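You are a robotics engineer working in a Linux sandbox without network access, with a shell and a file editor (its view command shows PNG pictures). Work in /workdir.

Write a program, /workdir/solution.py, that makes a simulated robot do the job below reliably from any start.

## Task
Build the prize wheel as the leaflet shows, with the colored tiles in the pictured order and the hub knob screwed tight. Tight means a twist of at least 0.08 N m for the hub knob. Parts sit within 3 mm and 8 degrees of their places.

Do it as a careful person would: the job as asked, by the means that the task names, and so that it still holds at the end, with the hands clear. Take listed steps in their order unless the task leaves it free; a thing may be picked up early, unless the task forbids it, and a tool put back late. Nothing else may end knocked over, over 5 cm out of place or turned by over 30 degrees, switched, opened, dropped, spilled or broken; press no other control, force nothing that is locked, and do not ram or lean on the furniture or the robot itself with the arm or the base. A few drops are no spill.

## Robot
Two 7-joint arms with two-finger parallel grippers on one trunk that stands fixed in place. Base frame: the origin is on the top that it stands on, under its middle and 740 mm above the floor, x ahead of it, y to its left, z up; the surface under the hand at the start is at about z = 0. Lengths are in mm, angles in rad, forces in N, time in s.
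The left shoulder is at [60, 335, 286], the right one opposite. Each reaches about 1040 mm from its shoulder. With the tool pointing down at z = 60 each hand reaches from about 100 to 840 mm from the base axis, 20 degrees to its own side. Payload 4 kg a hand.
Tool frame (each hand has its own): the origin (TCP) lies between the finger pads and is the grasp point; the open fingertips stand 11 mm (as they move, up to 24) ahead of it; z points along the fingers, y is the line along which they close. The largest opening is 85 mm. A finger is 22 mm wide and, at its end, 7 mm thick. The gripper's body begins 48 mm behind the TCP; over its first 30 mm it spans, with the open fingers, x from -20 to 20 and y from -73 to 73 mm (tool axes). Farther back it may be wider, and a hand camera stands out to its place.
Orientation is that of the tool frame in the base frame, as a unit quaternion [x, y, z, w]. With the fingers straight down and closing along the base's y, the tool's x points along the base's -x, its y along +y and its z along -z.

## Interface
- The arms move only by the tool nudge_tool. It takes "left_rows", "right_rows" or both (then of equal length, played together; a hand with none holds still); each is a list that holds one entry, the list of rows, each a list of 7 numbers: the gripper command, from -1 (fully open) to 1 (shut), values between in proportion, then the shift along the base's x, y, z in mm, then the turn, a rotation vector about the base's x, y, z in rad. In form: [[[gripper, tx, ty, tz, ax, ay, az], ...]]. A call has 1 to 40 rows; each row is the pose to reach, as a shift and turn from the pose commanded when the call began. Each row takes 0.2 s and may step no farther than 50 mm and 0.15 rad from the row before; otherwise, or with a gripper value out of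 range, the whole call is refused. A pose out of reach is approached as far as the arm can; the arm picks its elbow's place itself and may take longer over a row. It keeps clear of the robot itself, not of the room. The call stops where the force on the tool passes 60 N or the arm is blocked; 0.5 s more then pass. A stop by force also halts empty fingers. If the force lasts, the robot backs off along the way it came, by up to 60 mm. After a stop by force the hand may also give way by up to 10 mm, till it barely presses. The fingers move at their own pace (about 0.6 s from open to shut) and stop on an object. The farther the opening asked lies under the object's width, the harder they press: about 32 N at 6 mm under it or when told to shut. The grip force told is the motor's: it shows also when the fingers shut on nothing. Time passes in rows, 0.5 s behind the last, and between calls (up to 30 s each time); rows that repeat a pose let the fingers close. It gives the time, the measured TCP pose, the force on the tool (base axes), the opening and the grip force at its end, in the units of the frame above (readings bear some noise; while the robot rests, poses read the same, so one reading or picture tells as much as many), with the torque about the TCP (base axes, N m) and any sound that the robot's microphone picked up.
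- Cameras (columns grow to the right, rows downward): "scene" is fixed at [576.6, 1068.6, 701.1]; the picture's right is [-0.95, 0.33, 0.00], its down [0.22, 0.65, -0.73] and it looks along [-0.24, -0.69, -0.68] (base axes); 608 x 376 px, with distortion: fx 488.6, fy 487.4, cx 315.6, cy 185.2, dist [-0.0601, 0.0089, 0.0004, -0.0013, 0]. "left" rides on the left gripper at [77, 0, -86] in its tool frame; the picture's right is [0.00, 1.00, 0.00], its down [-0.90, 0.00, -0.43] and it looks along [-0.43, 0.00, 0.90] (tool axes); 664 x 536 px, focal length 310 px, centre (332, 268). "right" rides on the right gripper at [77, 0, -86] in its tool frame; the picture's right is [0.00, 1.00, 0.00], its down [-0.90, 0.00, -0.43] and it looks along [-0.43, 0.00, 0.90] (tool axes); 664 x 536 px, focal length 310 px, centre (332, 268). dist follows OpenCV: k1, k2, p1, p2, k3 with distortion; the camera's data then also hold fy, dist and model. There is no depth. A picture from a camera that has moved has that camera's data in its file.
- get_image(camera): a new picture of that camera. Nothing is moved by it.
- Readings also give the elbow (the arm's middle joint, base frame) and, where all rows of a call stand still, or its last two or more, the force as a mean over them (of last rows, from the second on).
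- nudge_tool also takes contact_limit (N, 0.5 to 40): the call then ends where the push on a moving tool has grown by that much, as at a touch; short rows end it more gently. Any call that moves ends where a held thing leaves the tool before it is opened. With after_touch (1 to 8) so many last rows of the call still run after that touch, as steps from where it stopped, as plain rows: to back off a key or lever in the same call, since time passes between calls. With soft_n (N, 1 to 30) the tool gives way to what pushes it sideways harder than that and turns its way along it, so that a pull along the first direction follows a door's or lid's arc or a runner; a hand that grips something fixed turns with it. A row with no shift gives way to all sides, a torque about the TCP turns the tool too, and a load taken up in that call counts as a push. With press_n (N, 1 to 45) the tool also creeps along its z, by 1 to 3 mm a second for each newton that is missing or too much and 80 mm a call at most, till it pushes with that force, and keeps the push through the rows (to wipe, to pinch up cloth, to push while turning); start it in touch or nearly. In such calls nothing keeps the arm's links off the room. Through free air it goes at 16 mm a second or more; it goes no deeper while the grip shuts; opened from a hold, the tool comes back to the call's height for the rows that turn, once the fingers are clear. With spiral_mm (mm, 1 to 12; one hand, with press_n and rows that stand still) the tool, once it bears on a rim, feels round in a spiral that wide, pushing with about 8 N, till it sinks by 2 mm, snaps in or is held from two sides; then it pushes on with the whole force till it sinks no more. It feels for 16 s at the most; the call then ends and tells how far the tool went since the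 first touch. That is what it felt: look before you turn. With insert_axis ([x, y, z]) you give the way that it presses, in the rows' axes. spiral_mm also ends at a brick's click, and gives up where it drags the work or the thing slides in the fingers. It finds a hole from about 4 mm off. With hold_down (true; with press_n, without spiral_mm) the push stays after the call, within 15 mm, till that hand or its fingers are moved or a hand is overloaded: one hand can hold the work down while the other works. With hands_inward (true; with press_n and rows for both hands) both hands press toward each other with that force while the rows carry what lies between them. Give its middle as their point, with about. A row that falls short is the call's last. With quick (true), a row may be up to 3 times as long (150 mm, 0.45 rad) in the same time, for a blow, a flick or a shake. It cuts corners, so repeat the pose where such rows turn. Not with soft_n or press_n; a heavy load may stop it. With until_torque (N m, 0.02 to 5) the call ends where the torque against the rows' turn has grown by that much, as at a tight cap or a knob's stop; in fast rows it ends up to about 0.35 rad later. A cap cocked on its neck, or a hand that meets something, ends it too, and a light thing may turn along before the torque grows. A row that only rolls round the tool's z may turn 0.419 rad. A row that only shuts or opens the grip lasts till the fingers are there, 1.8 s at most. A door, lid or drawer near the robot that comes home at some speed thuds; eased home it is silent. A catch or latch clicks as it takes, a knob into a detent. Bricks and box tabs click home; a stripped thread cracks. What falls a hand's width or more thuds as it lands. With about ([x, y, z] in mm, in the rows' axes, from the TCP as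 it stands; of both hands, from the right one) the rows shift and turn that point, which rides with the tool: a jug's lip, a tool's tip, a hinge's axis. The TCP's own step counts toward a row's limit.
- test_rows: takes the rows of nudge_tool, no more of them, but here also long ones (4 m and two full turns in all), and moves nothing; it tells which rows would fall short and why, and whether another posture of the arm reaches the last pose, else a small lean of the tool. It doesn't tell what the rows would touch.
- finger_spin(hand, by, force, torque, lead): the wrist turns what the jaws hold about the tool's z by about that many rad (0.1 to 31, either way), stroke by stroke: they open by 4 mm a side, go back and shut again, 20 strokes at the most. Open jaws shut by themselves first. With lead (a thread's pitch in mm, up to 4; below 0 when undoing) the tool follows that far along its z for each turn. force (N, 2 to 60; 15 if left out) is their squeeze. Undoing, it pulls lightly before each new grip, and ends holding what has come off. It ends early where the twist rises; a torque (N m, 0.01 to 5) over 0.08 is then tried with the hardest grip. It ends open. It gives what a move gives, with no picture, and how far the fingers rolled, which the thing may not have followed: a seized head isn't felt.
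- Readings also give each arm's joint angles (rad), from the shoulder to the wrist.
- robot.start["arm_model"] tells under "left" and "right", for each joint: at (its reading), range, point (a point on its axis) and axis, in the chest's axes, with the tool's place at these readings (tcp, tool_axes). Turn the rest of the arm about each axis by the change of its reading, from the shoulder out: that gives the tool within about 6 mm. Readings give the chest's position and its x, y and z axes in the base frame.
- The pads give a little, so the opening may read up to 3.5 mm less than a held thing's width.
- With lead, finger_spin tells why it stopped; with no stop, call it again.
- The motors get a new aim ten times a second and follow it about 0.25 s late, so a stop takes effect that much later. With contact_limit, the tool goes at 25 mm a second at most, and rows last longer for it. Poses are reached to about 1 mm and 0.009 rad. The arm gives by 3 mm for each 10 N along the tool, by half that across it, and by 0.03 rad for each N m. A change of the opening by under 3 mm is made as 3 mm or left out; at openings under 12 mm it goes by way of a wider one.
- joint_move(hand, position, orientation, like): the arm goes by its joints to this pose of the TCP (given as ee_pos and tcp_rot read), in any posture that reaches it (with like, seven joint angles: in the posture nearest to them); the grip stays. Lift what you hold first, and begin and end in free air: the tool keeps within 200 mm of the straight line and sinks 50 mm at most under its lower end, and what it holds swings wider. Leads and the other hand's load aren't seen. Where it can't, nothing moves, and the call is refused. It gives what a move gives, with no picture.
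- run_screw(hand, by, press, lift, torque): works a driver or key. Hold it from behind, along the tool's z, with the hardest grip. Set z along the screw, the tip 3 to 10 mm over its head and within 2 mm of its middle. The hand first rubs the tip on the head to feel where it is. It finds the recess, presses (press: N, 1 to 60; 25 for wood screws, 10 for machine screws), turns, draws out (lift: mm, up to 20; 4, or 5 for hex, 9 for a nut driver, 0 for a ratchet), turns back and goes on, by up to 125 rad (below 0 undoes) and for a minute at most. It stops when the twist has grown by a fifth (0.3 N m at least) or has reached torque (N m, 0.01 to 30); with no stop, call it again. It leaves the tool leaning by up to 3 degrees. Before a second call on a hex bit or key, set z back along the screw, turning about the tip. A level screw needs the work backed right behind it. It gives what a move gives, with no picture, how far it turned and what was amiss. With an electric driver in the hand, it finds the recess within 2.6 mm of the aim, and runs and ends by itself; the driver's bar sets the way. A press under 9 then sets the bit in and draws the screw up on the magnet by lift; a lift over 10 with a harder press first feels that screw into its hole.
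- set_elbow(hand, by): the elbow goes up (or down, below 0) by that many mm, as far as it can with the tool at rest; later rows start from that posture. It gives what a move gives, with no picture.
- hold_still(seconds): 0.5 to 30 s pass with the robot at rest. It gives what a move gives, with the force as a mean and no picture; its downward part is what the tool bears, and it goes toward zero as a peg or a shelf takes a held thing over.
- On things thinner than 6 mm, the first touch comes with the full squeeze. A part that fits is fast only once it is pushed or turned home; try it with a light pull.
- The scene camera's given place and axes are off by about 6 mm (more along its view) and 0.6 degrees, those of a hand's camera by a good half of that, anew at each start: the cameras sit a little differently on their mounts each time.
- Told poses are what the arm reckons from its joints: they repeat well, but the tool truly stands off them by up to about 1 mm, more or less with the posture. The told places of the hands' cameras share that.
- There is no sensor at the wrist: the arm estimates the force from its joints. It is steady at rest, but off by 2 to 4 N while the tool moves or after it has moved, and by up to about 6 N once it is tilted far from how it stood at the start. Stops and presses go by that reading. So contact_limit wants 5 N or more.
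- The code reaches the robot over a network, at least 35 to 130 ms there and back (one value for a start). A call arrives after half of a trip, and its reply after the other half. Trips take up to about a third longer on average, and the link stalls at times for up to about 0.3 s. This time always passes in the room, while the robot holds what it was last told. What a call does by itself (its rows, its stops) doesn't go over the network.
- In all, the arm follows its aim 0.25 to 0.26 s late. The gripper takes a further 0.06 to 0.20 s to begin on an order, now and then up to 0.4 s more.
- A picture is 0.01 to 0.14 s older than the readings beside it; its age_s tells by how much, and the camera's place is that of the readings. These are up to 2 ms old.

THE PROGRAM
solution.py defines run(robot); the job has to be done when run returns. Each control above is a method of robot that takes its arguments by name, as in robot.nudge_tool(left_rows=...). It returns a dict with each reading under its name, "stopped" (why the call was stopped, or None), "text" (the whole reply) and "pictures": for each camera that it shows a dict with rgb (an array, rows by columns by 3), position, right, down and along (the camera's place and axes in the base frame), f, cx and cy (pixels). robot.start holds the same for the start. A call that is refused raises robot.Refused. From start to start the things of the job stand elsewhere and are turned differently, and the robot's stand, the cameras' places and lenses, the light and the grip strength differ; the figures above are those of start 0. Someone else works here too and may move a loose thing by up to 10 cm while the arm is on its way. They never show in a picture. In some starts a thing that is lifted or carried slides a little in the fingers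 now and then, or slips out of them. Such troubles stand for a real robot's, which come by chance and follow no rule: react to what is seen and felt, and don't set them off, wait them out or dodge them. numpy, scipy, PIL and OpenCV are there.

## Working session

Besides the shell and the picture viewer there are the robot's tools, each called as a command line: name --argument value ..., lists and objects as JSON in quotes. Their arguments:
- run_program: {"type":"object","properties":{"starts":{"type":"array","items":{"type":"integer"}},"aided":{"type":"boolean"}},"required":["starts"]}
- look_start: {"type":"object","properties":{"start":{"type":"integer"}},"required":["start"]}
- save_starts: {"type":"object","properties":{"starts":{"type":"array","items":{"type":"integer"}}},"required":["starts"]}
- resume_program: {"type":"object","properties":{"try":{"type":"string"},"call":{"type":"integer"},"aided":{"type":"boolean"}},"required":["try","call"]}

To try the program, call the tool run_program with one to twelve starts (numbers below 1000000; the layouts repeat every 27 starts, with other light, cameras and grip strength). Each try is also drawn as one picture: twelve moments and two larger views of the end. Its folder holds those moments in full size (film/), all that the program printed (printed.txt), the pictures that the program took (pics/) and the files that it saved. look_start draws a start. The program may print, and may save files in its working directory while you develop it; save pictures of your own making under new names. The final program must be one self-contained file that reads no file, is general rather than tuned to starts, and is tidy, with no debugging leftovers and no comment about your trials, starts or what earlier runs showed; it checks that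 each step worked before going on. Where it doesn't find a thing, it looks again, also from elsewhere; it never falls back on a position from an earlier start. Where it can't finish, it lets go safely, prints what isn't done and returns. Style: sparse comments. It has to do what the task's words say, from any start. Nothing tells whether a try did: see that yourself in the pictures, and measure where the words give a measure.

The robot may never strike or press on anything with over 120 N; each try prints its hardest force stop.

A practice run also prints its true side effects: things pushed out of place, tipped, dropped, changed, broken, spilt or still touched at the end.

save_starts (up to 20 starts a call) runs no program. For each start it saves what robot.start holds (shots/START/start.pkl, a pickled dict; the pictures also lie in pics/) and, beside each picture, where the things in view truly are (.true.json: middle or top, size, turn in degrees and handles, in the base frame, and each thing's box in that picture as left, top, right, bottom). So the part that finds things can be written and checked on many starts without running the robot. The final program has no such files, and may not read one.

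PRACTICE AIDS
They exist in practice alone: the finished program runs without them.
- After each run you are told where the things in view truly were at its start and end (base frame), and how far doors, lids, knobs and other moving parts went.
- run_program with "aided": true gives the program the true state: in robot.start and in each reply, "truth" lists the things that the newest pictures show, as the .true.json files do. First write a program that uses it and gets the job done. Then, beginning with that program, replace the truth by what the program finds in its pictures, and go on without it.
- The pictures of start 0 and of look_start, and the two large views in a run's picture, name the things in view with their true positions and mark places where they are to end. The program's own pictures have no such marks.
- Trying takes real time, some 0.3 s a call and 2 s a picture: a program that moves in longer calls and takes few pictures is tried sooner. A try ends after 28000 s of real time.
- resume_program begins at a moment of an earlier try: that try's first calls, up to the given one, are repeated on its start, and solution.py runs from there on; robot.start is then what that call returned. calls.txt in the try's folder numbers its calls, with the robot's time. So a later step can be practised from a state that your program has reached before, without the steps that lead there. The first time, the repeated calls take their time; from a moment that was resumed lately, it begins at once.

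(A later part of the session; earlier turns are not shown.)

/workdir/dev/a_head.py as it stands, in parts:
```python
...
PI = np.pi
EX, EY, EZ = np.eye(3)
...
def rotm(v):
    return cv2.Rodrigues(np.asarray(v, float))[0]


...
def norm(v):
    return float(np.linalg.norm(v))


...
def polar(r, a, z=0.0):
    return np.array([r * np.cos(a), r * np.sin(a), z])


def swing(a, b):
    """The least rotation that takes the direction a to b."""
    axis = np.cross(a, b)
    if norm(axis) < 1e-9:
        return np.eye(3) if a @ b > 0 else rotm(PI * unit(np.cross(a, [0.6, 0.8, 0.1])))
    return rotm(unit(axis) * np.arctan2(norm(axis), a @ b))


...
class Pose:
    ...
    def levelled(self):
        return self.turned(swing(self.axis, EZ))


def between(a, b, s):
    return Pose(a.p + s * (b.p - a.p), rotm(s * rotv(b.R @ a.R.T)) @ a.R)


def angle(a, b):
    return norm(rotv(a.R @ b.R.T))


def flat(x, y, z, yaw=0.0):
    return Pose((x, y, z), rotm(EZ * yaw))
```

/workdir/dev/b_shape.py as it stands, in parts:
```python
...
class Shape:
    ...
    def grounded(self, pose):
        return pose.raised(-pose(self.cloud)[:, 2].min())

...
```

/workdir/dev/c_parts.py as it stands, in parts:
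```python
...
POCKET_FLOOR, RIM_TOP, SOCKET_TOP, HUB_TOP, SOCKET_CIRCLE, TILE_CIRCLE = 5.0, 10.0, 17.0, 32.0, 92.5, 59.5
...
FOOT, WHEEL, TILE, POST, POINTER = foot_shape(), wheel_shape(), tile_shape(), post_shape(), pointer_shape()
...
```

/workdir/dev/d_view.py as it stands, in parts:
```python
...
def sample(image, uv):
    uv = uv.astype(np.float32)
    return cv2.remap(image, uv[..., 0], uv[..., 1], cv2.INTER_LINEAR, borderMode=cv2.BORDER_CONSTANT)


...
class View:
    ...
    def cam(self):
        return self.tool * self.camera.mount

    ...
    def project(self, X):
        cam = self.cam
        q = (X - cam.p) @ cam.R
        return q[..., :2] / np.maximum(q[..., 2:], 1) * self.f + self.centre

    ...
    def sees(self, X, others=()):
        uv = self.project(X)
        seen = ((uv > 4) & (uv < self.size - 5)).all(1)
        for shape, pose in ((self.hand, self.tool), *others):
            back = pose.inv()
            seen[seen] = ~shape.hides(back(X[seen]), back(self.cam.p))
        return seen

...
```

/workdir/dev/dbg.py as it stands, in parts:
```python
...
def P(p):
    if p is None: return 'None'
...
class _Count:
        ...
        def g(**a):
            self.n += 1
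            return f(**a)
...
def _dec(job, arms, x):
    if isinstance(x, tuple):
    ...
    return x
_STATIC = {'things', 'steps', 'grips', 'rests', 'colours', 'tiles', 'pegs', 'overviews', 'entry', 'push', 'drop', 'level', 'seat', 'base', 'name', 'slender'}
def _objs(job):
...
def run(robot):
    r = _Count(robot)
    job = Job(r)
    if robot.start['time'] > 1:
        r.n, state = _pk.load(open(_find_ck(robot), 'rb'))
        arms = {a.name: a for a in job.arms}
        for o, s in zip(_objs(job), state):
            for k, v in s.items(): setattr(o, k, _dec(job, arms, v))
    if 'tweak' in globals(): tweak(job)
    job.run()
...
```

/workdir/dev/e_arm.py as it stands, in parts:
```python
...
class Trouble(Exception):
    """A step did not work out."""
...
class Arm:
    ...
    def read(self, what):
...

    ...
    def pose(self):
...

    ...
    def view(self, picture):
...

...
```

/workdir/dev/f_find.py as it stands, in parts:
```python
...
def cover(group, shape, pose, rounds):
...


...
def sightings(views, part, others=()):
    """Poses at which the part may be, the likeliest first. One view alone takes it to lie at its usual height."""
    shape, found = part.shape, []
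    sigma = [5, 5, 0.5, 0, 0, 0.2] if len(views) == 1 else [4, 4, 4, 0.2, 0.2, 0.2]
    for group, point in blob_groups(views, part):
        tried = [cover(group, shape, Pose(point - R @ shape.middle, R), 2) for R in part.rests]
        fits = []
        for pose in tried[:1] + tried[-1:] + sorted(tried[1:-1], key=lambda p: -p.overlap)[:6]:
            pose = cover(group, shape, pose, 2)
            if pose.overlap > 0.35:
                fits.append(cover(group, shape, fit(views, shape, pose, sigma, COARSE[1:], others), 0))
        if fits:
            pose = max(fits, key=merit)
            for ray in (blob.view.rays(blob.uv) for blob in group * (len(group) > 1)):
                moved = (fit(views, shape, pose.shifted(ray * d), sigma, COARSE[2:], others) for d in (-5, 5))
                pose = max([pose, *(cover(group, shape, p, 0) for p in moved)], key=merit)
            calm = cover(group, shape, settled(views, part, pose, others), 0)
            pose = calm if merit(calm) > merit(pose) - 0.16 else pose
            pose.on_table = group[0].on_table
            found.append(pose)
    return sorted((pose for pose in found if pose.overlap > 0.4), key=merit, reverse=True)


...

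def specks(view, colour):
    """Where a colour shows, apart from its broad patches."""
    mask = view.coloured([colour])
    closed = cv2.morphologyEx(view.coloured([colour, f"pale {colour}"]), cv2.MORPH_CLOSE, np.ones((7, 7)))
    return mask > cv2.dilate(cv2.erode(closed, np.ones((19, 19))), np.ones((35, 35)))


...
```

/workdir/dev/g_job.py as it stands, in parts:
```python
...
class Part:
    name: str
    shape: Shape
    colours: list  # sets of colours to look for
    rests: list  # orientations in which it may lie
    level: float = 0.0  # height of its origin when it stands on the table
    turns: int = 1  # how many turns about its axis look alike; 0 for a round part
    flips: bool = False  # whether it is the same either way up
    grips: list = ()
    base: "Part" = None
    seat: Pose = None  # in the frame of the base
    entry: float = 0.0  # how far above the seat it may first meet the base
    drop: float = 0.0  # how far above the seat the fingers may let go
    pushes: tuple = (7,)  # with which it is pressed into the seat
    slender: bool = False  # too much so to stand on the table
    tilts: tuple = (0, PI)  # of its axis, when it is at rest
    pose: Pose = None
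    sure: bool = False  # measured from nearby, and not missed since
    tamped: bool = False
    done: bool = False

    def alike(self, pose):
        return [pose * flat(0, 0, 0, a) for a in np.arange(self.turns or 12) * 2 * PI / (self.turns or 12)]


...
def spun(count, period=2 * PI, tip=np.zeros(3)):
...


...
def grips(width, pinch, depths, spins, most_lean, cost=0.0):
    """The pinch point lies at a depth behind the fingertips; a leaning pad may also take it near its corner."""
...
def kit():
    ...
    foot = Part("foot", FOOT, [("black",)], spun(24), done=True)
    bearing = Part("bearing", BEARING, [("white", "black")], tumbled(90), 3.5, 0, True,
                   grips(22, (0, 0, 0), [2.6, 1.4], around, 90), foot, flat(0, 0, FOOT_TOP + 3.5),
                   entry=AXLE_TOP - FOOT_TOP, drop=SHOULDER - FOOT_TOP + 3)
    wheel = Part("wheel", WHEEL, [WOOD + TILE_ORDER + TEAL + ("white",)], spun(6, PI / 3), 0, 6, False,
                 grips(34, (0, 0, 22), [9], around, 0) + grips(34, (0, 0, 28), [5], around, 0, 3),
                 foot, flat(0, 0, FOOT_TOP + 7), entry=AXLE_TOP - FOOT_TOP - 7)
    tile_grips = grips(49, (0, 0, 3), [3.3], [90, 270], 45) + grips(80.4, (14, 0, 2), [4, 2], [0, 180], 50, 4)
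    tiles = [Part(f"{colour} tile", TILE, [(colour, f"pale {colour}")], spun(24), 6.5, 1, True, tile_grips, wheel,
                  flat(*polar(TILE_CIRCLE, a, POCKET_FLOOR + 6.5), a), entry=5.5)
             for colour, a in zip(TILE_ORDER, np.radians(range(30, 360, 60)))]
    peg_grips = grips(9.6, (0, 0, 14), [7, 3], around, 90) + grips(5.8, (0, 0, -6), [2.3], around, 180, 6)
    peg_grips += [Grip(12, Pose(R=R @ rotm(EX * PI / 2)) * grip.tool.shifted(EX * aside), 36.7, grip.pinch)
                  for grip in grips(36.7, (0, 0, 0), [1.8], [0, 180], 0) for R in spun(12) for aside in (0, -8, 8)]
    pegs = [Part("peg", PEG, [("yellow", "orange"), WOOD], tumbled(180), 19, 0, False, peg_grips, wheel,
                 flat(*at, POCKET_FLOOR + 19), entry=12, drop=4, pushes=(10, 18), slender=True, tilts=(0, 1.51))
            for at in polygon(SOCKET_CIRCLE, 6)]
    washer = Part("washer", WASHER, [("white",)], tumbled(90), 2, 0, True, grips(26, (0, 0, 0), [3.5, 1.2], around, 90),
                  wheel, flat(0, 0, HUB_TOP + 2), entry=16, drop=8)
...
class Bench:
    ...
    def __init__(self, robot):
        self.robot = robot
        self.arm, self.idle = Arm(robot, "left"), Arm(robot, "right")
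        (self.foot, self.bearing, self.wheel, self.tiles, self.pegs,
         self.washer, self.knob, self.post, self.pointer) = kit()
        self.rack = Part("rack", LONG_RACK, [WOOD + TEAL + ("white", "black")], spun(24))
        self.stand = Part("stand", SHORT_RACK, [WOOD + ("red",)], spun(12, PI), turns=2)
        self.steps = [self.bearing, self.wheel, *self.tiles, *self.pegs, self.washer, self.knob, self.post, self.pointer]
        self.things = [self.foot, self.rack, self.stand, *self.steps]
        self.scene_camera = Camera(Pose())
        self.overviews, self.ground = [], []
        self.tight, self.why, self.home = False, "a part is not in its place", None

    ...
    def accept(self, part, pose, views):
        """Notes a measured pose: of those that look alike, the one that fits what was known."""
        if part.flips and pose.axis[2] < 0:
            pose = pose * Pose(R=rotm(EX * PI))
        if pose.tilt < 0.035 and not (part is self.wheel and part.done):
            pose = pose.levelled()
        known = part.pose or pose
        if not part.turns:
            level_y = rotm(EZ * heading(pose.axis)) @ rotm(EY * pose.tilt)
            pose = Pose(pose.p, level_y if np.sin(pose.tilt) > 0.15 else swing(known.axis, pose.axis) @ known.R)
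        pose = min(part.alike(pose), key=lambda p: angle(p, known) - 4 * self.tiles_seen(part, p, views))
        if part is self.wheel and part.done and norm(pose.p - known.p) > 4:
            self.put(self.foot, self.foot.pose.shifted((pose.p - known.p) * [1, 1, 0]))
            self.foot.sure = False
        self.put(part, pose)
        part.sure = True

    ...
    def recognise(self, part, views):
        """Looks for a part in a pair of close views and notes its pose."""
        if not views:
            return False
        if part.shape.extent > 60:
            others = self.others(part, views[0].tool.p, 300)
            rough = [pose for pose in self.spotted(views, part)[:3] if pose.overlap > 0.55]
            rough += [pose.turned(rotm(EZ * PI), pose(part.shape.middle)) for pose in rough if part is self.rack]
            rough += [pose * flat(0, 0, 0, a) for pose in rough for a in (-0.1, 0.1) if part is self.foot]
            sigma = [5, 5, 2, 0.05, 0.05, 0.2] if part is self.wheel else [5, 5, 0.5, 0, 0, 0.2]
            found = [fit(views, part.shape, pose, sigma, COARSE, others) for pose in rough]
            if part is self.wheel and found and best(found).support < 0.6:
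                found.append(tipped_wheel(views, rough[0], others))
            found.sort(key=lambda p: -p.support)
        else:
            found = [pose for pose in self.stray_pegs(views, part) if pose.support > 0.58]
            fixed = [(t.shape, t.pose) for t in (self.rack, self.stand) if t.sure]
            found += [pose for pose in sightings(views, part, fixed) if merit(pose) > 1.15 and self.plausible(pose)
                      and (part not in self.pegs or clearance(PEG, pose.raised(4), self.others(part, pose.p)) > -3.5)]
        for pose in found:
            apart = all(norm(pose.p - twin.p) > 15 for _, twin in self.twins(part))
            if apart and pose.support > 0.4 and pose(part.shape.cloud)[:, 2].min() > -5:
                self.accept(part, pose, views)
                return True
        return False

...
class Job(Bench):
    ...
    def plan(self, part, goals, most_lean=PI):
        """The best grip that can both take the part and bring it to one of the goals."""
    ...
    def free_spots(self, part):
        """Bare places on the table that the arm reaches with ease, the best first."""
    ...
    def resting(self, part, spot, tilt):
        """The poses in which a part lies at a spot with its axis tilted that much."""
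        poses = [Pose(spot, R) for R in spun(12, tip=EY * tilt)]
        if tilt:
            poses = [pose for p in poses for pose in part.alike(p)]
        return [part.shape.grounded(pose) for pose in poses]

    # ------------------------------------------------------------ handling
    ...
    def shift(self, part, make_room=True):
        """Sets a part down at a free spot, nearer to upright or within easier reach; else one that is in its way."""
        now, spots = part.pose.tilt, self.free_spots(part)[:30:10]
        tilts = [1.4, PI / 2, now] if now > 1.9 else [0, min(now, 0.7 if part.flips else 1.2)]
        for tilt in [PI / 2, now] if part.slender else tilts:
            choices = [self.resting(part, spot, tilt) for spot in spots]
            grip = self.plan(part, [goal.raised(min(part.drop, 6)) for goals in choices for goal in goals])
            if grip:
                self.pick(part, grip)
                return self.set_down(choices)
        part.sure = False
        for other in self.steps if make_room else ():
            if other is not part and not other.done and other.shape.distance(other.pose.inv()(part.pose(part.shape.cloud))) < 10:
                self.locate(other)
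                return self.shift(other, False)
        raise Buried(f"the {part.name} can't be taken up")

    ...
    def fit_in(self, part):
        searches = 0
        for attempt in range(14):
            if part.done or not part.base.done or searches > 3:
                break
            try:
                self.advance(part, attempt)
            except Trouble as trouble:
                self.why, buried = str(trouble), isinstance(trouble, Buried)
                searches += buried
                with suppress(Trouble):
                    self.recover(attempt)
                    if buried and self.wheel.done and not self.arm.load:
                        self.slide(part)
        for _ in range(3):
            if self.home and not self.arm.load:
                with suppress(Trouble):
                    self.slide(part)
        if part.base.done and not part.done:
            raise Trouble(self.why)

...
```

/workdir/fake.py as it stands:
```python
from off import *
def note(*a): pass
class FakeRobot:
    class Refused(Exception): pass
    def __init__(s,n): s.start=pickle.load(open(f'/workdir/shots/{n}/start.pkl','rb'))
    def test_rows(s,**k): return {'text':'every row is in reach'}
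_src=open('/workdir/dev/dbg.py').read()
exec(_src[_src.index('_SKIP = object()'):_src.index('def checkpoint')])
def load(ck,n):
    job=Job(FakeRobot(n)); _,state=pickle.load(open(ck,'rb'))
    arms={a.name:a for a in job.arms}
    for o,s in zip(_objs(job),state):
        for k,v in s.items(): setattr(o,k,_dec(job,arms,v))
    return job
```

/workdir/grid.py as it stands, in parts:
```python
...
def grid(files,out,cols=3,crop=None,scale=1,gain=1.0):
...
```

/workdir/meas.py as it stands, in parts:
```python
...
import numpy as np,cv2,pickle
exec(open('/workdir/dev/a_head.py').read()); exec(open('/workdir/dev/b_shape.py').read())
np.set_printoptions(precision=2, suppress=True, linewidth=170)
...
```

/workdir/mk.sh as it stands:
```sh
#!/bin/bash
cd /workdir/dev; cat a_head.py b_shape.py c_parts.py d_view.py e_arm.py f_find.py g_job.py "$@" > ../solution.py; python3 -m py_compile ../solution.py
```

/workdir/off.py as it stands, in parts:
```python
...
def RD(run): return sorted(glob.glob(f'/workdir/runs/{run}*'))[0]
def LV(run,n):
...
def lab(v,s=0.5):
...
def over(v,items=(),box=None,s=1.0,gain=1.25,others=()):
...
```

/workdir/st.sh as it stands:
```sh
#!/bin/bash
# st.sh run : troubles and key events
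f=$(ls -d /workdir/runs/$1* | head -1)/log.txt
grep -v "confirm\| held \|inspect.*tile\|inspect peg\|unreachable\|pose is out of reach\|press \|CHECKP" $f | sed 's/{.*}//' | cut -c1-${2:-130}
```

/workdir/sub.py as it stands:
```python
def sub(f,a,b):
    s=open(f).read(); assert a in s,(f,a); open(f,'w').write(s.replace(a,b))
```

```bash
cd /workdir; ./st.sh 042 120 | grep -v "contact\|taken\|slipped\|touch\|thud\|tilt 180.0 9.6\|set_elbow\| in " | cut -c1-110 | uniq -f3 | head -50; python3 - <<'E'
import cv2,glob
f=sorted(glob.glob('/workdir/runs/042*/pics/*left.png'))[-1]
im=cv2.imread(f); cv2.imwrite('/workdir/v/a.png',im)
E
```

```text
[0 v0] plan wheel 0.20 [ 0.    0.   36.23] yaw -120.0 tilt 180.0 34
[197 v3] DROPPED wheel [434.9 364.9 137.1] yaw 115.9 tilt 179.4
[202 v5] recognise wheel True [491.39 395.99  13.22] yaw -20.0 tilt 8.0
[202 v5] plan wheel 0.31 [ 0.    0.   36.23] yaw -90.0 tilt 180.0 34
[244 v13] inspect wheel 0.89 1.00 [-0.04  0.43  0.48] 0.13
[244 v13] plan pink tile 8.03 [ 0.    0.   20.92] yaw 90.0 tilt 180.0 49
[270 v16] DROPPED pink tile [356.  205.  127.8] yaw -78.8 tilt 179.7
[280 v20] recognise pink tile True [344.17 180.44  14.5 ] yaw 142.2 tilt 18.2
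[280 v20] plan pink tile 4.48 [ 0.    0.   20.92] yaw 90.0 tilt 180.0 49
[308 v28] plan blue tile 15.21 [13.86  0.   12.24] yaw 180.0 tilt 150.0 80.40
[322 v31] DROPPED blue tile [371.7 260.5 125.9] yaw -8.9 tilt 155.1
[332 v35] recognise blue tile True [227.29 287.96   4.11] yaw -28.4 tilt 0.0
[332 v35] plan blue tile 11.90 [ 0.    2.03 22.52] yaw 90.0 tilt 150.0 49
[359 v41] recognise blue tile True [545.87 511.23   4.85] yaw -90.2 tilt 2.7
[359 v41] plan blue tile 4.09 [ 0.    0.   20.92] yaw 90.0 tilt 180.0 49
[384 v49] plan yellow tile 11.76 [-0.   -1.81 21.52] yaw 90.0 tilt 170.0 49
[407 v52] DROPPED yellow tile [442.3 350.8 129.5] yaw 111.8 tilt 172.3
[417 v56] recognise yellow tile False [441.4 350.7   6.5] yaw 0.0 tilt 0.0
[427 v58] recognise yellow tile True [433.09 317.79  55.23] yaw 4.3 tilt 18.0
[427 v58] plan yellow tile 4.28 [ 0.    0.   20.92] yaw -90.0 tilt 180.0 49
[453 v66] plan purple tile 7.24 [ 0.    0.   20.92] yaw -90.0 tilt 180.0 49
[468 v69] DROPPED purple tile [337.6 155.6 127.7] yaw 41.4 tilt 179.4
[478 v73] recognise purple tile True [310.5  115.43   6.14] yaw 162.0 tilt 0.0
[478 v73] plan purple tile 6.36 [ 0.    0.   20.92] yaw -90.0 tilt 180.0 49
[505 v81] plan green tile 8.69 [ 0.    7.57 19.24] yaw 90.0 tilt 155.0 49
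[510 v82] TROUBLE the green tile is not where it was
[516 v84] recognise green tile True [218.36 199.82   6.14] yaw 151.0 tilt 0.0
[516 v84] plan green tile 7.06 [ 0.    6.13 19.84] yaw 90.0 tilt 160.0 49
[530 v87] DROPPED green tile [237.3 162.7 128.1] yaw -87.9 tilt 162.4
[541 v91] recognise green tile True [227.41 182.38   6.19] yaw 177.4 tilt 0.0
[541 v91] plan green tile 12.78 [ 0.    1.43 21.55] yaw 90.0 tilt 160.0 49
[567 v99] plan orange tile 14.09 [ 0.    0.32 22.62] yaw 90.0 tilt 155.0 49
[583 v102] DROPPED orange tile [262.  199.5 131.2] yaw -78.8 tilt 159.5
[593 v106] recognise orange tile True [195.7  168.17   6.26] yaw 137.5 tilt 0.0
[593 v106] plan orange tile 13.93 [ 0.    0.32 22.62] yaw 90.0 tilt 155.0 49
[622 v114] TROUBLE end of test
```

View /workdir/v/a.png

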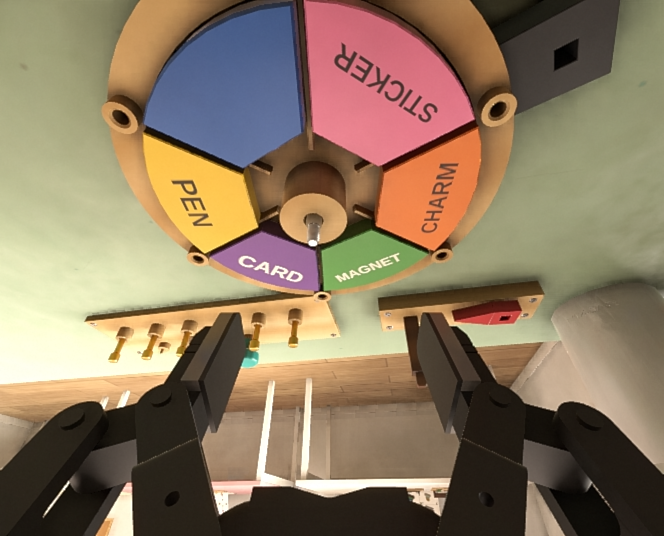

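```bash
cd /workdir; python3 - <<'E'
from sub import sub
sub('dev/f_find.py','''def specks(''','''def lettering(view, pose):
    """The contrast of the print on a tile's top."""
    X = pose(np.mgrid[-8:19, -16:17, 6.5:7].reshape(3, -1).T)
    shades = sample(view.lab[..., 0], view.project(X).reshape(27, 33, 2))
    return float(np.percentile(np.abs(shades - cv2.blur(shades, (7, 7))), 90)) * bool(view.sees(X).all())


def lettered_side(views, pose):
    """Of the two poses that fit a tile's outline, the one that fits its print."""
    shown, hidden = sorted((pose, pose * Pose(R=rotm(EX * PI))), key=lambda p: -sum((v.cam.p - p.p) @ p.axis for v in views))
    return hidden if 0 < max(lettering(view, shown) for view in views) < 2 else shown


def specks(''')
E
python3 - <<'E'
from off import *
import re
for run in ['042','034_start84','034_start87','034_start92','034_start99','034_start101','034_start105','030_start1','030_start19','030_start4']:
    out=[]
    try: L=open(RD(run)+'/log.txt').read()
    except Exception as e: print(run,e); continue
    for m in re.finditer(r'v(\d+)\] recognise (\w+) tile True \[\s*([-\d.]+)\s+([-\d.]+)\s+([-\d.]+)\s*\] yaw ([-\d.]+) tilt ([\d.]+)',L):
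        n=int(m[1]); p=flat(float(m[3]),float(m[4]),float(m[5]),np.radians(float(m[6])))
        out.append(m[2][:2]+' '+'/'.join('%.1f'%lettering(LV(run,k),p) for k in (n-1,n)))
    print(run,' '.join(out))
E
```

```text
042 pi 9.5/8.9 bl 0.2/0.2 bl 0.3/0.2 ye 20.7/16.5 pu 0.0/18.8 gr 9.7/10.4 gr 9.6/9.4 or 10.2/10.2
034_start84 pi 8.0/7.9 gr 11.2/9.3 bl 13.9/11.6 ye 15.2/15.7 pu 20.5/20.6 or 7.8/6.4 bl 18.7/17.9 gr 9.3/11.2 or 6.7/6.3
034_start87 pi 7.5/7.0 pu 15.6/0.0 gr 11.7/10.7 bl 12.0/13.0 ye 8.1/8.1 or 3.2/3.7 bl 19.6/19.4 gr 8.8/9.7
034_start92 pi 6.5/6.9 bl 13.3/10.0 gr 9.3/8.7 or 6.5/8.5 ye 13.7/14.6 pu 17.7/17.2 bl 18.4/18.4 or 7.5/8.4
034_start99 pi 7.3/7.2 pu 22.9/22.2 bl 11.8/10.0 gr 7.9/8.0 ye 14.6/14.3 or 7.5/7.3 bl 19.5/18.5
034_start101 pi 4.8/5.1 gr 5.1/4.6 bl 11.1/9.6 ye 13.7/13.5 pu 19.8/20.5 or 9.9/11.1 bl 18.5/18.3
034_start105 pi 5.6/5.9 pu 22.1/20.4 gr 8.5/7.7 bl 10.8/9.0 or 8.6/9.2 ye 12.7/13.4 bl 16.7/15.8 gr 7.6/8.1
030_start1 pi 9.6/9.5 pu 17.9/19.7 bl 17.1/18.1 gr 11.4/12.2 or 8.0/5.9 ye 16.4/16.0 pi 8.3/7.1 gr 10.9/9.5
030_start19 pi 7.7/7.8 bl 13.8/13.2 gr 9.7/10.2 ye 12.4/13.3 pu 18.6/19.4 or 8.2/7.8 pi 6.5/6.8
030_start4 pi 8.7/8.7 gr 10.9/9.9 bl 13.5/10.5 ye 15.8/16.4 pu 21.5/21.0 or 7.0/0.0 bl 20.2/18.4 gr 11.0/9.8
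```

```bash
cd /workdir; python3 - <<'E'
from sub import sub
f='dev/f_find.py'
sub(f,"for view in views) < 2 else","for view in views) < 1.5 else")
sub(f,'''        tried = [cover(group, shape, Pose(point - R @ shape.middle, R), 2) for R in part.rests]
''','''        rests = part.rests[:-1] + list(part.stands) * (len(views) > 1) + part.rests[-1:]
        tried = [cover(group, shape, Pose(point - R @ shape.middle, R), 2) for R in rests]
''')
f='dev/g_job.py'
sub(f,'''    tilts: tuple = (0, PI)  # of its axis, when it is at rest
''','''    tilts: tuple = (0, PI)  # of its axis, when it is at rest
    stands: list = ()  # rare orientations, tried only at close range
''')
sub(f,'''    tiles = [Part(f"{colour} tile", TILE, [(colour, f"pale {colour}")], spun(24), 6.5, 1, True, tile_grips, wheel,
                  flat(*polar(TILE_CIRCLE, a, POCKET_FLOOR + 6.5), a), entry=5.5)
''','''    tile_grips += grips(49, (0, 0, 0), [4], [90, 270], 180, 12)
    on_edge = [R @ swing(polar(1, a), -EZ) for a in (0, 2.1, PI) for R in spun(24)]
    tiles = [Part(f"{colour} tile", TILE, [(colour, f"pale {colour}")], spun(24), 6.5, 1, False, tile_grips, wheel,
                  flat(*polar(TILE_CIRCLE, a, POCKET_FLOOR + 6.5), a), entry=5.5, tilts=(0, PI / 2, PI), stands=on_edge)
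''')
sub(f,'''                self.accept(part, pose, views)
                return True
''','''                self.accept(part, lettered_side(views, pose) if part in self.tiles else pose, views)
                return True
''')
sub(f,'''        poses = [Pose(spot, R) for R in spun(12, tip=EY * tilt)]
        if tilt:
            poses = [pose for p in poses for pose in part.alike(p)]
        return [part.shape.grounded(pose) for pose in poses]
''','''        rolls = spun(4 if part.turns else 12) if tilt else [np.eye(3)]
        return [part.shape.grounded(Pose(spot, R @ roll)) for R in spun(12, tip=EY * tilt) for roll in rolls]
''')
sub(f,'''        tilts = [1.4, PI / 2, now] if now > 1.9 else [0, min(now, 0.7 if part.flips else 1.2)]
''','''        if now > 1.9:  # let go past the upright, it topples onto its other side
            tilts = [1.2] * (part in self.tiles) + [1.4, PI / 2, now]
        else:
            tilts = [0, min(now, 0.7 if part.flips else 1.2)]
''')
E
python3 - <<'E'
from fake import *
import time
job=load('runs/034_start87/ck188.pkl',6)
t=job.tiles[1]
vs=[LV('042',n) for n in (34,35)]; t0=time.time()
print(job.recognise(t,vs),P(t.pose),time.time()-t0)
for pose in (t.pose, Pose((545,511,6.5),rotm(EZ*-1.57)@rotm(EX*PI)), Pose((545,511,6.5),rotm(EZ*0.3)@rotm(EX*PI)),Pose((245,111,6.5),rotm(EZ*2)@rotm(EX*PI))):
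    t.pose=pose; spots=job.free_spots(t)[:30:10]
    for tilt in (1.2,1.4,PI/2,PI):
        t0=time.time(); g=job.plan(t,[x for s in spots for x in job.resting(t,s,tilt)])
        print(tilt,g and (P(g.tool),g.width,P(pose*g.tool)),'%.1f'%(time.time()-t0))
        if g: break
E
```

```text
True [227.29 287.96   4.11] yaw -28.4 tilt 0.0 0.5218510627746582
1.2 ('[ 0.    2.03 22.52] yaw 90.0 tilt 150.0', 49, '[228.26 289.74  26.63] yaw 61.6 tilt 150.0') 0.8
1.2 None 0.8
1.4 None 1.0
1.5707963267948966 ('[  0.     6.52 -17.84] yaw 90.0 tilt 45.0', 49, '[538.48 510.99  24.34] yaw -180.0 tilt 135.0') 0.9
1.2 None 0.7
1.4 ('[ -0.    -6.52 -17.84] yaw 90.0 tilt 45.0', 49, '[543.07 517.23  24.34] yaw -72.8 tilt 135.0') 0.8
1.2 None 0.5
1.4 None 0.6
1.5707963267948966 ('[  0.     3.33 -18.7 ] yaw 90.0 tilt 35.0', 49, '[248.02 112.38  25.2 ] yaw 24.6 tilt 145.0') 0.4
```

```bash
cd /workdir; sed -i "s/'name', 'slender'}/'name', 'slender', 'flips', 'tilts', 'stands', 'pushes'}/" dev/dbg.py; grep CHECKP runs/042*/log.txt | head -4; awk '$0 ~ /32[0-9]\./' runs/042*/calls.txt | cut -c1-100 | head
```

```text
[0 v0] CHECKPOINT 139 wheel
[244 v13] CHECKPOINT 182 pink tile
[308 v28] CHECKPOINT 233 blue tile
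[384 v49] CHECKPOINT 304 yellow tile
244 322.1 s nudge_tool
245 323.9 s nudge_tool
246 324.9 s nudge_tool
247 325.0 s test_rows
248 325.1 s test_rows
249 326.6 s nudge_tool
250 326.7 s get_image
251 328.3 s nudge_tool
252 328.4 s get_image
253 328.8 s test_rows
```

```bash
cd /workdir; cat > dev/z2.py <<'E'
def tweak(job):
    job.robot.n = 246
    job.arm.aim, job.arm.opening = job.arm.pose, 85
    t = job.tiles[1]; t.pose, t.sure = Pose((230, 280, 6.5)), False
_fit_in = Job.fit_in
def _fit_in2(self, part):
    if not part.done and part is not self.tiles[1]: raise Trouble('end of test')
    _fit_in(self, part)
Job.fit_in = _fit_in2
E
./mk.sh dbg.py z2.py; echo "/workdir/runs/042_start87/ck233.pkl" > resume.txt
```

```text
(no output)
```

resume_program --try "042_start87" --call 246

```text
start 87: the program ran to its end; ended at 407 s after 58 calls; force stops 0; side effects: none; picture: runs/043_start87/film.png
truly, at the start (base frame, mm): prize wheel foot middle [384.0, 316.0, 36.0], turned -118.0 degrees; ball bearing middle [435.0, 675.0, 15.0], turned -142.0 degrees; wooden wheel middle [584.0, 500.0, 16.0], turned -135.0 degrees; prize tile middle [294.0, 130.0, 7.0], turned -161.0 degrees; brass peg middle [470.0, 647.0, 27.0], turned -135.0 degrees; prize tile middle [158.0, 252.0, 7.0], turned -134.0 degrees; brass peg middle [442.0, 619.0, 27.0], turned -135.0 degrees; prize tile middle [147.0, 125.0, 7.0], turned -131.0 degrees; brass peg middle [414.0, 590.0, 27.0], turned -135.0 degrees; prize tile middle [216.0, 51.0, 7.0], turned -113.0 degrees; brass peg middle [385.0, 562.0, 27.0], turned -135.0 degrees; prize tile middle [223.0, 203.0, 7.0], turned -125.0 degrees; brass peg middle [357.0, 534.0, 27.0], turned -135.0 degrees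; prize tile middle [24.0, 202.0, 7.0], turned -134.0 degrees; brass peg middle [329.0, 506.0, 27.0], turned -135.0 degrees; nylon washer middle [391.0, 627.0, 17.0], turned -135.0 degrees
truly, at the end (base frame, mm): prize wheel foot middle [384.0, 316.0, 36.0], turned -118.0 degrees; wooden wheel middle [400.0, 347.0, 41.0], turned -117.0 degrees; prize tile middle [403.0, 288.0, 35.0], turned 3.0 degrees; prize tile middle [453.0, 320.0, 35.0], turned -117.0 degrees; prize tile middle [147.0, 125.0, 7.0], turned -131.0 degrees; prize tile middle [216.0, 51.0, 7.0], turned -113.0 degrees; prize tile middle [218.0, 200.0, 7.0], turned -119.0 degrees; prize tile middle [24.0, 202.0, 7.0], turned -134.0 degrees; nylon washer middle [391.0, 627.0, 17.0], turned -135.0 degrees; pointer post middle [231.0, 440.0, 44.0], turned -135.0 degrees; red pointer middle [188.0, 387.0, 22.0], turned -139.0 degrees; hub knob middle [349.0, 585.0, 28.0], turned -135.0 degrees; leaflet middle [628.0, 204.0, 133.0], turned -143.0 degrees
Stopped: end of test.
Not in place: yellow tile, purple tile, green tile, orange tile, peg, peg, peg, peg, peg, peg, washer, knob, post, pointer.
```

```bash
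cd /workdir; ./st.sh 043 130 | head -30;  python3 - <<'E'
from off import *
ims=[over(LV('043',n),s=0.6) for n in (1,2,7,8)]
grid(ims,'v/a.png',4)
E
```

```text
[333 v0]     left set_elbow  F [1.5, 1.3, 0.6] gap 84.70 ['left hand out of reach, approached as far as the arm can: row 1']
[345 v2] recognise blue tile True [229.42 287.54   5.44] yaw -28.7 tilt 4.4
[345 v2] plan blue tile 10.80 [ 0.    3.04 21.36] yaw 90.0 tilt 155.0 49
[362 v5] taken blue tile [228.67 288.04   5.38] yaw -28.6 tilt 0.5 sup 0.72/146 [ 0.54 -0.03  0.06]
[379 v8] recognise blue tile True [546.43 511.69   5.48] yaw -89.8 tilt 3.1
[379 v8] plan blue tile 4.08 [ 0.    0.   20.92] yaw 90.0 tilt 180.0 49
[386 v11] taken blue tile [546.2  511.98   5.63] yaw -89.6 tilt 3.3 sup 0.82/137 [-0.36  0.07  0.  ]
[396 v13] touch blue tile [ 0.51 -0.67 -1.3 ] [0.1, 0.8, 1.5]
[398 v14] in blue tile True [ 0.8   0.02 -3.19] yaw -0.1 tilt 0.4
[404 v16] TROUBLE end of test
```

View /workdir/v/a.png

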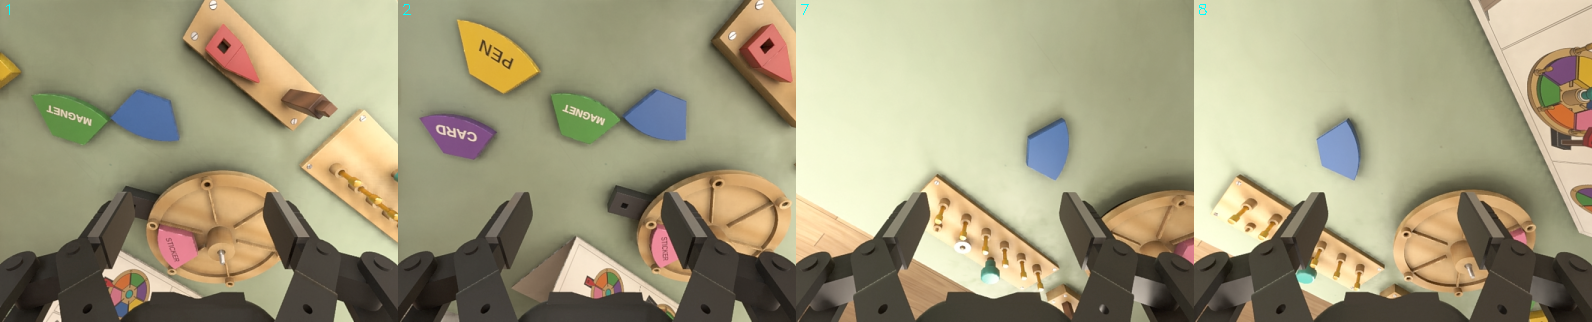

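```bash
cd /workdir; python3 - <<'E'
from fake import *
job=load('runs/042_start87/ck233.pkl',6)
t=job.tiles[1]; print(t.flips)
vs=[LV('043',n) for n in (7,8)]
p=sightings(vs,t)[0]; print(P(p),[lettering(v,p) for v in vs],P(lettered_side(vs,p)))
job.recognise(t,vs); print(P(t.pose))
E
grep -n "_STATIC =" dev/dbg.py; grep -n "lettered_side" dev/g_job.py
```

```text
True
[546.43 511.69   5.48] yaw -89.8 tilt 3.1 sup 0.92/344 iou 0.90 [0.2609214782714844, 0.22247314453125] [546.43 511.69   5.48] yaw -89.8 tilt 176.9
[546.43 511.69   5.48] yaw -89.8 tilt 3.1
75:_STATIC = {'things', 'steps', 'grips', 'rests', 'colours', 'tiles', 'pegs', 'overviews', 'entry', 'push', 'drop', 'level', 'seat', 'base', 'name', 'slender', 'flips', 'tilts', 'stands', 'pushes'}
258:                self.accept(part, lettered_side(views, pose) if part in self.tiles else pose, views)
```

```bash
cd /workdir; python3 - <<'E'
from sub import sub
sub('dev/dbg.py',"for k, v in s.items(): setattr(o, k, _dec(job, arms, v))","for k, v in s.items():\n                if k not in _STATIC: setattr(o, k, _dec(job, arms, v))")
sub('fake.py',"for k,v in s.items(): setattr(o,k,_dec(job,arms,v))","for k,v in s.items():\n            if k not in _STATIC: setattr(o,k,_dec(job,arms,v))")
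E
./mk.sh dbg.py z2.py
```

```text
(no output)
```

resume_program --try "042_start87" --call 246

```text
start 87: the program ran to its end; ended at 676 s after 314 calls; force stops 0; side effects: none; picture: runs/044_start87/film.png
truly, at the start (base frame, mm): prize wheel foot middle [384.0, 316.0, 36.0], turned -118.0 degrees; ball bearing middle [435.0, 675.0, 15.0], turned -142.0 degrees; wooden wheel middle [584.0, 500.0, 16.0], turned -135.0 degrees; prize tile middle [294.0, 130.0, 7.0], turned -161.0 degrees; brass peg middle [470.0, 647.0, 27.0], turned -135.0 degrees; prize tile middle [158.0, 252.0, 7.0], turned -134.0 degrees; brass peg middle [442.0, 619.0, 27.0], turned -135.0 degrees; prize tile middle [147.0, 125.0, 7.0], turned -131.0 degrees; brass peg middle [414.0, 590.0, 27.0], turned -135.0 degrees; prize tile middle [216.0, 51.0, 7.0], turned -113.0 degrees; brass peg middle [385.0, 562.0, 27.0], turned -135.0 degrees; prize tile middle [223.0, 203.0, 7.0], turned -125.0 degrees; brass peg middle [357.0, 534.0, 27.0], turned -135.0 degrees; prize tile middle [24.0, 202.0, 7.0], turned -134.0 degrees; brass peg middle [329.0, 506.0, 27.0], turned -135.0 degrees; nylon washer middle [391.0, 627.0, 17.0], turned -135.0 degrees
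truly, at the end (base frame, mm): prize wheel foot middle [384.0, 316.0, 36.0], turned -118.0 degrees; wooden wheel middle [400.0, 347.0, 41.0], turned -117.0 degrees; prize tile middle [403.0, 288.0, 36.0], turned 3.0 degrees; brass peg middle [470.0, 647.0, 27.0], turned -135.0 degrees; prize tile middle [547.0, 510.0, 7.0], turned 180.0 degrees; prize tile middle [147.0, 125.0, 7.0], turned -131.0 degrees; prize tile middle [216.0, 51.0, 7.0], turned -113.0 degrees; prize tile middle [285.0, 150.0, 7.0], turned -120.0 degrees; prize tile middle [24.0, 202.0, 7.0], turned -134.0 degrees; nylon washer middle [391.0, 627.0, 17.0], turned -135.0 degrees; pointer post middle [231.0, 440.0, 44.0], turned -135.0 degrees; red pointer middle [188.0, 387.0, 22.0], turned -139.0 degrees; hub knob middle [349.0, 585.0, 28.0], turned -135.0 degrees; leaflet middle [628.0, 204.0, 133.0], turned -143.0 degrees
Stopped: the pink tile slipped out.
Not in place: blue tile, yellow tile, purple tile, green tile, orange tile, peg, peg, peg, peg, peg, peg, washer, knob, post, pointer.
```

```bash
cd /workdir; ./st.sh 044 130 | head -40
```

```text
[333 v0]     left set_elbow  F [1.3, 1.3, 0.6] gap 84.70 ['left hand out of reach, approached as far as the arm can: row 1']
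[345 v2] recognise blue tile True [229.35 287.63   6.02] yaw -28.7 tilt 175.3
[345 v2] plan green tile 9.16 [ 0.    7.57 19.24] yaw 90.0 tilt 155.0 49
[356 v5] taken green tile [219.02 199.87   5.78] yaw 151.1 tilt 0.3 sup 0.65/142 [0.22 0.09 0.45]
[371 v8] recognise blue tile True [229.33 287.38   5.97] yaw -28.5 tilt 180.0
[371 v8] plan blue tile 44.70 [ -0.    -1.68 -18.92] yaw -90.0 tilt 30.0 49
[386 v11] taken blue tile [229.14 287.76   5.53] yaw -28.4 tilt 179.6 sup 0.57/147 [-0.17  0.05  0.3 ]
[404 v14] recognise blue tile True [545.48 511.92   5.32] yaw -89.6 tilt 177.2
[404 v14] plan blue tile 43.67 [ -0.    -1.5  -17.16] yaw -90.0 tilt 5.0 49
[413 v17] taken blue tile [544.87 512.27   5.44] yaw -89.4 tilt 177.5 sup 0.89/149 [-0.29 -0.06 -0.25]
[427 v20] recognise blue tile True [546.63 511.46   5.2 ] yaw -89.9 tilt 177.3
[427 v20] plan blue tile 43.92 [ -0.    -1.5  -17.16] yaw -90.0 tilt 5.0 49
[436 v23] taken blue tile [546.26 511.84   5.44] yaw -89.7 tilt 177.2 sup 0.67/149 [-0.33 -0.04 -0.11]
[450 v26] recognise blue tile True [546.99 511.32   5.21] yaw -89.7 tilt 177.1
[450 v26] plan blue tile 43.77 [ -0.    -1.5  -17.16] yaw -90.0 tilt 5.0 49
[459 v29] taken blue tile [546.72 510.71   5.41] yaw -89.2 tilt 176.8 sup 0.67/149 [-0.39 -0.05 -0.06]
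[474 v32] recognise blue tile True [546.25 511.2    5.37] yaw -89.8 tilt 177.0
[474 v32] plan blue tile 43.66 [ -0.    -1.5  -17.16] yaw -90.0 tilt 5.0 49
[482 v35] taken blue tile [545.73 511.41   5.58] yaw -89.2 tilt 176.9 sup 0.76/149 [-0.55 -0.04 -0.31]
[496 v38] recognise blue tile True [546.73 511.49   5.28] yaw -90.5 tilt 176.8
[496 v38] plan blue tile 43.86 [ -0.    -1.5  -17.16] yaw -90.0 tilt 5.0 49
[505 v41] taken blue tile [546.47 511.4    5.47] yaw -89.9 tilt 176.9 sup 0.77/151 [-0.27 -0.1   0.19]
[519 v44] recognise blue tile True [546.22 511.34   4.95] yaw -89.9 tilt 176.9
[519 v44] plan blue tile 43.93 [ -0.    -1.5  -17.16] yaw -90.0 tilt 5.0 49
[527 v47] taken blue tile [545.98 511.97   5.11] yaw -89.6 tilt 177.0 sup 0.62/149 [-0.65 -0.04 -0.11]
[541 v50] recognise blue tile True [546.79 510.97   5.4 ] yaw -89.7 tilt 176.9
[541 v50] plan blue tile 43.47 [ -0.    -1.5  -17.16] yaw -90.0 tilt 5.0 49
[550 v53] taken blue tile [546.4  511.12   5.51] yaw -89.1 tilt 176.4 sup 0.64/149 [-0.6   0.05  0.47]
[564 v56] recognise blue tile True [546.61 510.51   5.36] yaw -91.0 tilt 177.0
[564 v56] plan blue tile 43.73 [ -0.    -1.5  -17.16] yaw -90.0 tilt 5.0 49
[574 v59] taken blue tile [546.19 510.18   5.57] yaw -90.7 tilt 177.1 sup 0.84/146 [-0.08 -0.17 -0.09]
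[588 v62] recognise blue tile True [546.7  511.33   4.81] yaw -90.2 tilt 177.1
[588 v62] plan blue tile 46.55 [  0.     6.47 -17.85] yaw -90.0 tilt 5.0 49
[596 v65] taken blue tile [546.31 511.52   5.04] yaw -90.0 tilt 177.2 sup 0.54/146 [ 0.3  -0.1   0.02]
[610 v68] recognise blue tile True [547.08 510.98   5.  ] yaw -89.4 tilt 177.2
[610 v68] plan blue tile 45.45 [  0.     3.48 -17.59] yaw -90.0 tilt 5.0 49
[618 v71] taken blue tile [546.71 511.17   5.12] yaw -89.1 tilt 176.8 sup 0.60/144 [ 0.06 -0.11  0.  ]
[632 v74] recognise blue tile True [546.57 511.77   4.81] yaw -89.6 tilt 177.2
[632 v74] plan blue tile 46.55 [  0.     6.47 -17.85] yaw -90.0 tilt 5.0 49
[641 v77] taken blue tile [546.21 511.74   5.19] yaw -89.6 tilt 177.5 sup 0.72/146 [-0.23 -0.15  0.23]
```

```bash
cd /workdir; python3 - <<'E'
from sub import sub
f='dev/g_job.py'
sub(f,'''            choices = [self.resting(part, spot, tilt) for spot in spots]
            grip''','''            choices = [[goal for goal in self.resting(part, spot, tilt)
                        if norm(goal.p - part.pose.p) > 30 or angle(goal, part.pose) > 1] for spot in spots]
            grip''')
E
./st.sh 044 130 | tail -8
python3 - <<'E'
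from fake import *
import time
job=load('runs/042_start87/ck233.pkl',6)
t=job.tiles[1]
t.pose=Pose((546,511,5.4),rotm(EX*PI))
spots=job.free_spots(t)[:30:10]; print(spots)
for yaw in range(0,360,30):
    t.pose=Pose((546,511,5.4),rotm(EZ*np.radians(yaw))@rotm(EX*PI))
    for tilt in (1.2,1.4,PI/2):
        g=job.plan(t,[x for s in spots for x in job.resting(t,s,tilt)])
        if g: break
    print(yaw,g and (tilt,P(g.tool)))
E
```

```text
[618 v71] taken blue tile [546.71 511.17   5.12] yaw -89.1 tilt 176.8 sup 0.60/144 [ 0.06 -0.11  0.  ]
[632 v74] recognise blue tile True [546.57 511.77   4.81] yaw -89.6 tilt 177.2
[632 v74] plan blue tile 46.55 [  0.     6.47 -17.85] yaw -90.0 tilt 5.0 49
[641 v77] taken blue tile [546.21 511.74   5.19] yaw -89.6 tilt 177.5 sup 0.72/146 [-0.23 -0.15  0.23]
[655 v80] recognise blue tile True [546.95 510.99   5.05] yaw -89.3 tilt 177.4
[655 v80] plan blue tile 45.35 [  0.     3.48 -17.59] yaw -90.0 tilt 5.0 49
[663 v83] taken blue tile [547.07 511.12   6.05] yaw -89.2 tilt 177.3 sup 0.78/144 [-0.05 -0.09 -0.08]
[674 v84] TROUBLE the pink tile slipped out
[array([546.35, 511.19,   0.  ]), array([546.35, 471.19,   0.  ]), array([506.35, 551.19,   0.  ])]
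0 None
30 (1.4, '[ -0.    -8.05 -17.2 ] yaw 90.0 tilt 50.0')
60 (1.4, '[ -0.    -8.05 -17.2 ] yaw 90.0 tilt 50.0')
90 (1.4, '[ -0.    -6.52 -17.84] yaw -90.0 tilt 45.0')
120 None
150 (1.4, '[ -0.    -6.52 -17.84] yaw 90.0 tilt 45.0')
180 None
210 (1.4, '[  0.     8.05 -17.2 ] yaw -90.0 tilt 50.0')
240 (1.4, '[  0.     8.05 -17.2 ] yaw -90.0 tilt 50.0')
270 (1.4, '[  0.     6.52 -17.84] yaw 90.0 tilt 45.0')
300 None
330 (1.4, '[  0.     6.52 -17.84] yaw -90.0 tilt 45.0')
```

```bash
cd /workdir; python3 - <<'E'
from sub import sub
f='dev/f_find.py'
sub(f,'''    shown, hidden = sorted((pose, pose * Pose(R=rotm(EX * PI))), key=lambda p: -sum((v.cam.p - p.p) @ p.axis for v in views))
    return hidden if 0 < max(lettering(view, shown) for view in views) < 1.5 else shown
''','''    if sum((view.cam.p - pose.p) @ pose.axis for view in views) < 0:
        pose = pose * OVER
    if 0 < max(lettering(view, pose) for view in views) < 1.5:
        return (TILE.grounded(pose.levelled()) if pose.tilt < 0.1 and pose.p[2] < 8 else pose) * OVER
    return pose
''')
sub('dev/a_head.py','''def between(''','''OVER = Pose(R=np.diag([1.0, -1, -1]))


def between(''')
f='dev/g_job.py'
sub(f,"pose = pose * Pose(R=rotm(EX * PI))","pose = pose * OVER")
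sub(f,'''self.tight, self.why, self.home = False, "a part is not in its place", None''','''self.tight = False
        self.home = None  # where the wheel belongs while it is drawn aside''')
sub(f,"        searches = 0\n",'''        why, searches = f"the {part.name} is not in its place", 0\n''')
sub(f,"self.why, buried =","why, buried =")
sub(f,"raise Trouble(self.why)","raise Trouble(why)")
E
./mk.sh dbg.py z2.py
```

```text
(no output)
```

resume_program --try "042_start87" --call 246

```text
start 87: the program ran to its end; ended at 448 s after 83 calls; force stops 0; side effects: none; picture: runs/045_start87/film.png
truly, at the start (base frame, mm): prize wheel foot middle [384.0, 316.0, 36.0], turned -118.0 degrees; ball bearing middle [435.0, 675.0, 15.0], turned -142.0 degrees; wooden wheel middle [584.0, 500.0, 16.0], turned -135.0 degrees; prize tile middle [294.0, 130.0, 7.0], turned -161.0 degrees; brass peg middle [470.0, 647.0, 27.0], turned -135.0 degrees; prize tile middle [158.0, 252.0, 7.0], turned -134.0 degrees; brass peg middle [442.0, 619.0, 27.0], turned -135.0 degrees; prize tile middle [147.0, 125.0, 7.0], turned -131.0 degrees; brass peg middle [414.0, 590.0, 27.0], turned -135.0 degrees; prize tile middle [216.0, 51.0, 7.0], turned -113.0 degrees; brass peg middle [385.0, 562.0, 27.0], turned -135.0 degrees; prize tile middle [223.0, 203.0, 7.0], turned -125.0 degrees; brass peg middle [357.0, 534.0, 27.0], turned -135.0 degrees; prize tile middle [24.0, 202.0, 7.0], turned -134.0 degrees; brass peg middle [329.0, 506.0, 27.0], turned -135.0 degrees; nylon washer middle [391.0, 627.0, 17.0], turned -135.0 degrees
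truly, at the end (base frame, mm): prize wheel foot middle [384.0, 316.0, 36.0], turned -118.0 degrees; wooden wheel middle [400.0, 346.0, 41.0], turned -118.0 degrees; prize tile middle [402.0, 287.0, 35.0], turned 2.0 degrees; prize tile middle [451.0, 319.0, 35.0], turned 62.0 degrees; brass peg middle [442.0, 619.0, 27.0], turned -135.0 degrees; prize tile middle [147.0, 125.0, 7.0], turned -131.0 degrees; prize tile middle [216.0, 51.0, 7.0], turned -113.0 degrees; prize tile middle [218.0, 200.0, 7.0], turned -119.0 degrees; brass peg middle [357.0, 534.0, 27.0], turned -135.0 degrees; prize tile middle [24.0, 202.0, 7.0], turned -134.0 degrees; brass peg middle [329.0, 506.0, 27.0], turned -135.0 degrees; nylon washer middle [391.0, 627.0, 17.0], turned -135.0 degrees; pointer post middle [231.0, 440.0, 44.0], turned -135.0 degrees; red pointer middle [188.0, 387.0, 22.0], turned -139.0 degrees; hub knob middle [349.0, 585.0, 28.0], turned -135.0 degrees; leaflet middle [628.0, 204.0, 133.0], turned -143.0 degrees
Stopped: end of test.
Not in place: yellow tile, purple tile, green tile, orange tile, peg, peg, peg, peg, peg, peg, washer, knob, post, pointer.
```

```bash
cd /workdir; ./st.sh 045 130 | head -32
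```

```text
[333 v0]     left set_elbow  F [1.5, 1.3, 0.6] gap 84.70 ['left hand out of reach, approached as far as the arm can: row 1']
[345 v2] recognise blue tile True [229.39 287.6    6.5 ] yaw -28.8 tilt 180.0
[345 v2] plan blue tile 44.41 [ -0.    -1.68 -18.92] yaw -90.0 tilt 30.0 49
[362 v5] taken blue tile [228.58 288.32   5.52] yaw -28.3 tilt 179.4 sup 0.65/149 [0.19 0.01 0.35]
[379 v8] recognise blue tile True [546.11 511.58   6.5 ] yaw -89.6 tilt 180.0
[379 v8] plan blue tile 50.71 [  0.     6.52 -17.84] yaw 90.0 tilt 45.0 49
[393 v11] taken blue tile [546.37 511.62   5.62] yaw -89.7 tilt 179.4 sup 0.35/144 [-0.38 -0.07 -0.1 ]
[415 v14] recognise blue tile True [525.3  499.55   6.4 ] yaw 40.0 tilt 0.0
[415 v14] plan blue tile 4.03 [ 0.    0.   20.92] yaw -90.0 tilt 180.0 49
[423 v17] taken blue tile [525.64 500.86   5.4 ] yaw 40.7 tilt 0.1 sup 0.82/143 [-0.66 -0.46  0.86]
[433 v19] touch blue tile [-0.04 -0.64 -1.3 ] [0.9, 1.9, 1.3]
[435 v20] in blue tile True [ 0.14  0.04 -2.71] yaw -0.3 tilt 0.0
[441 v22] TROUBLE end of test
[448 v22]     left set_elbow  F [0.3, 1.7, 0.0] gap 70.10 ['left hand out of reach, approached as far as the arm can: row 1']
```

```bash
cd /workdir; ./mk.sh dbg.py
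```

```text
(no output)
```

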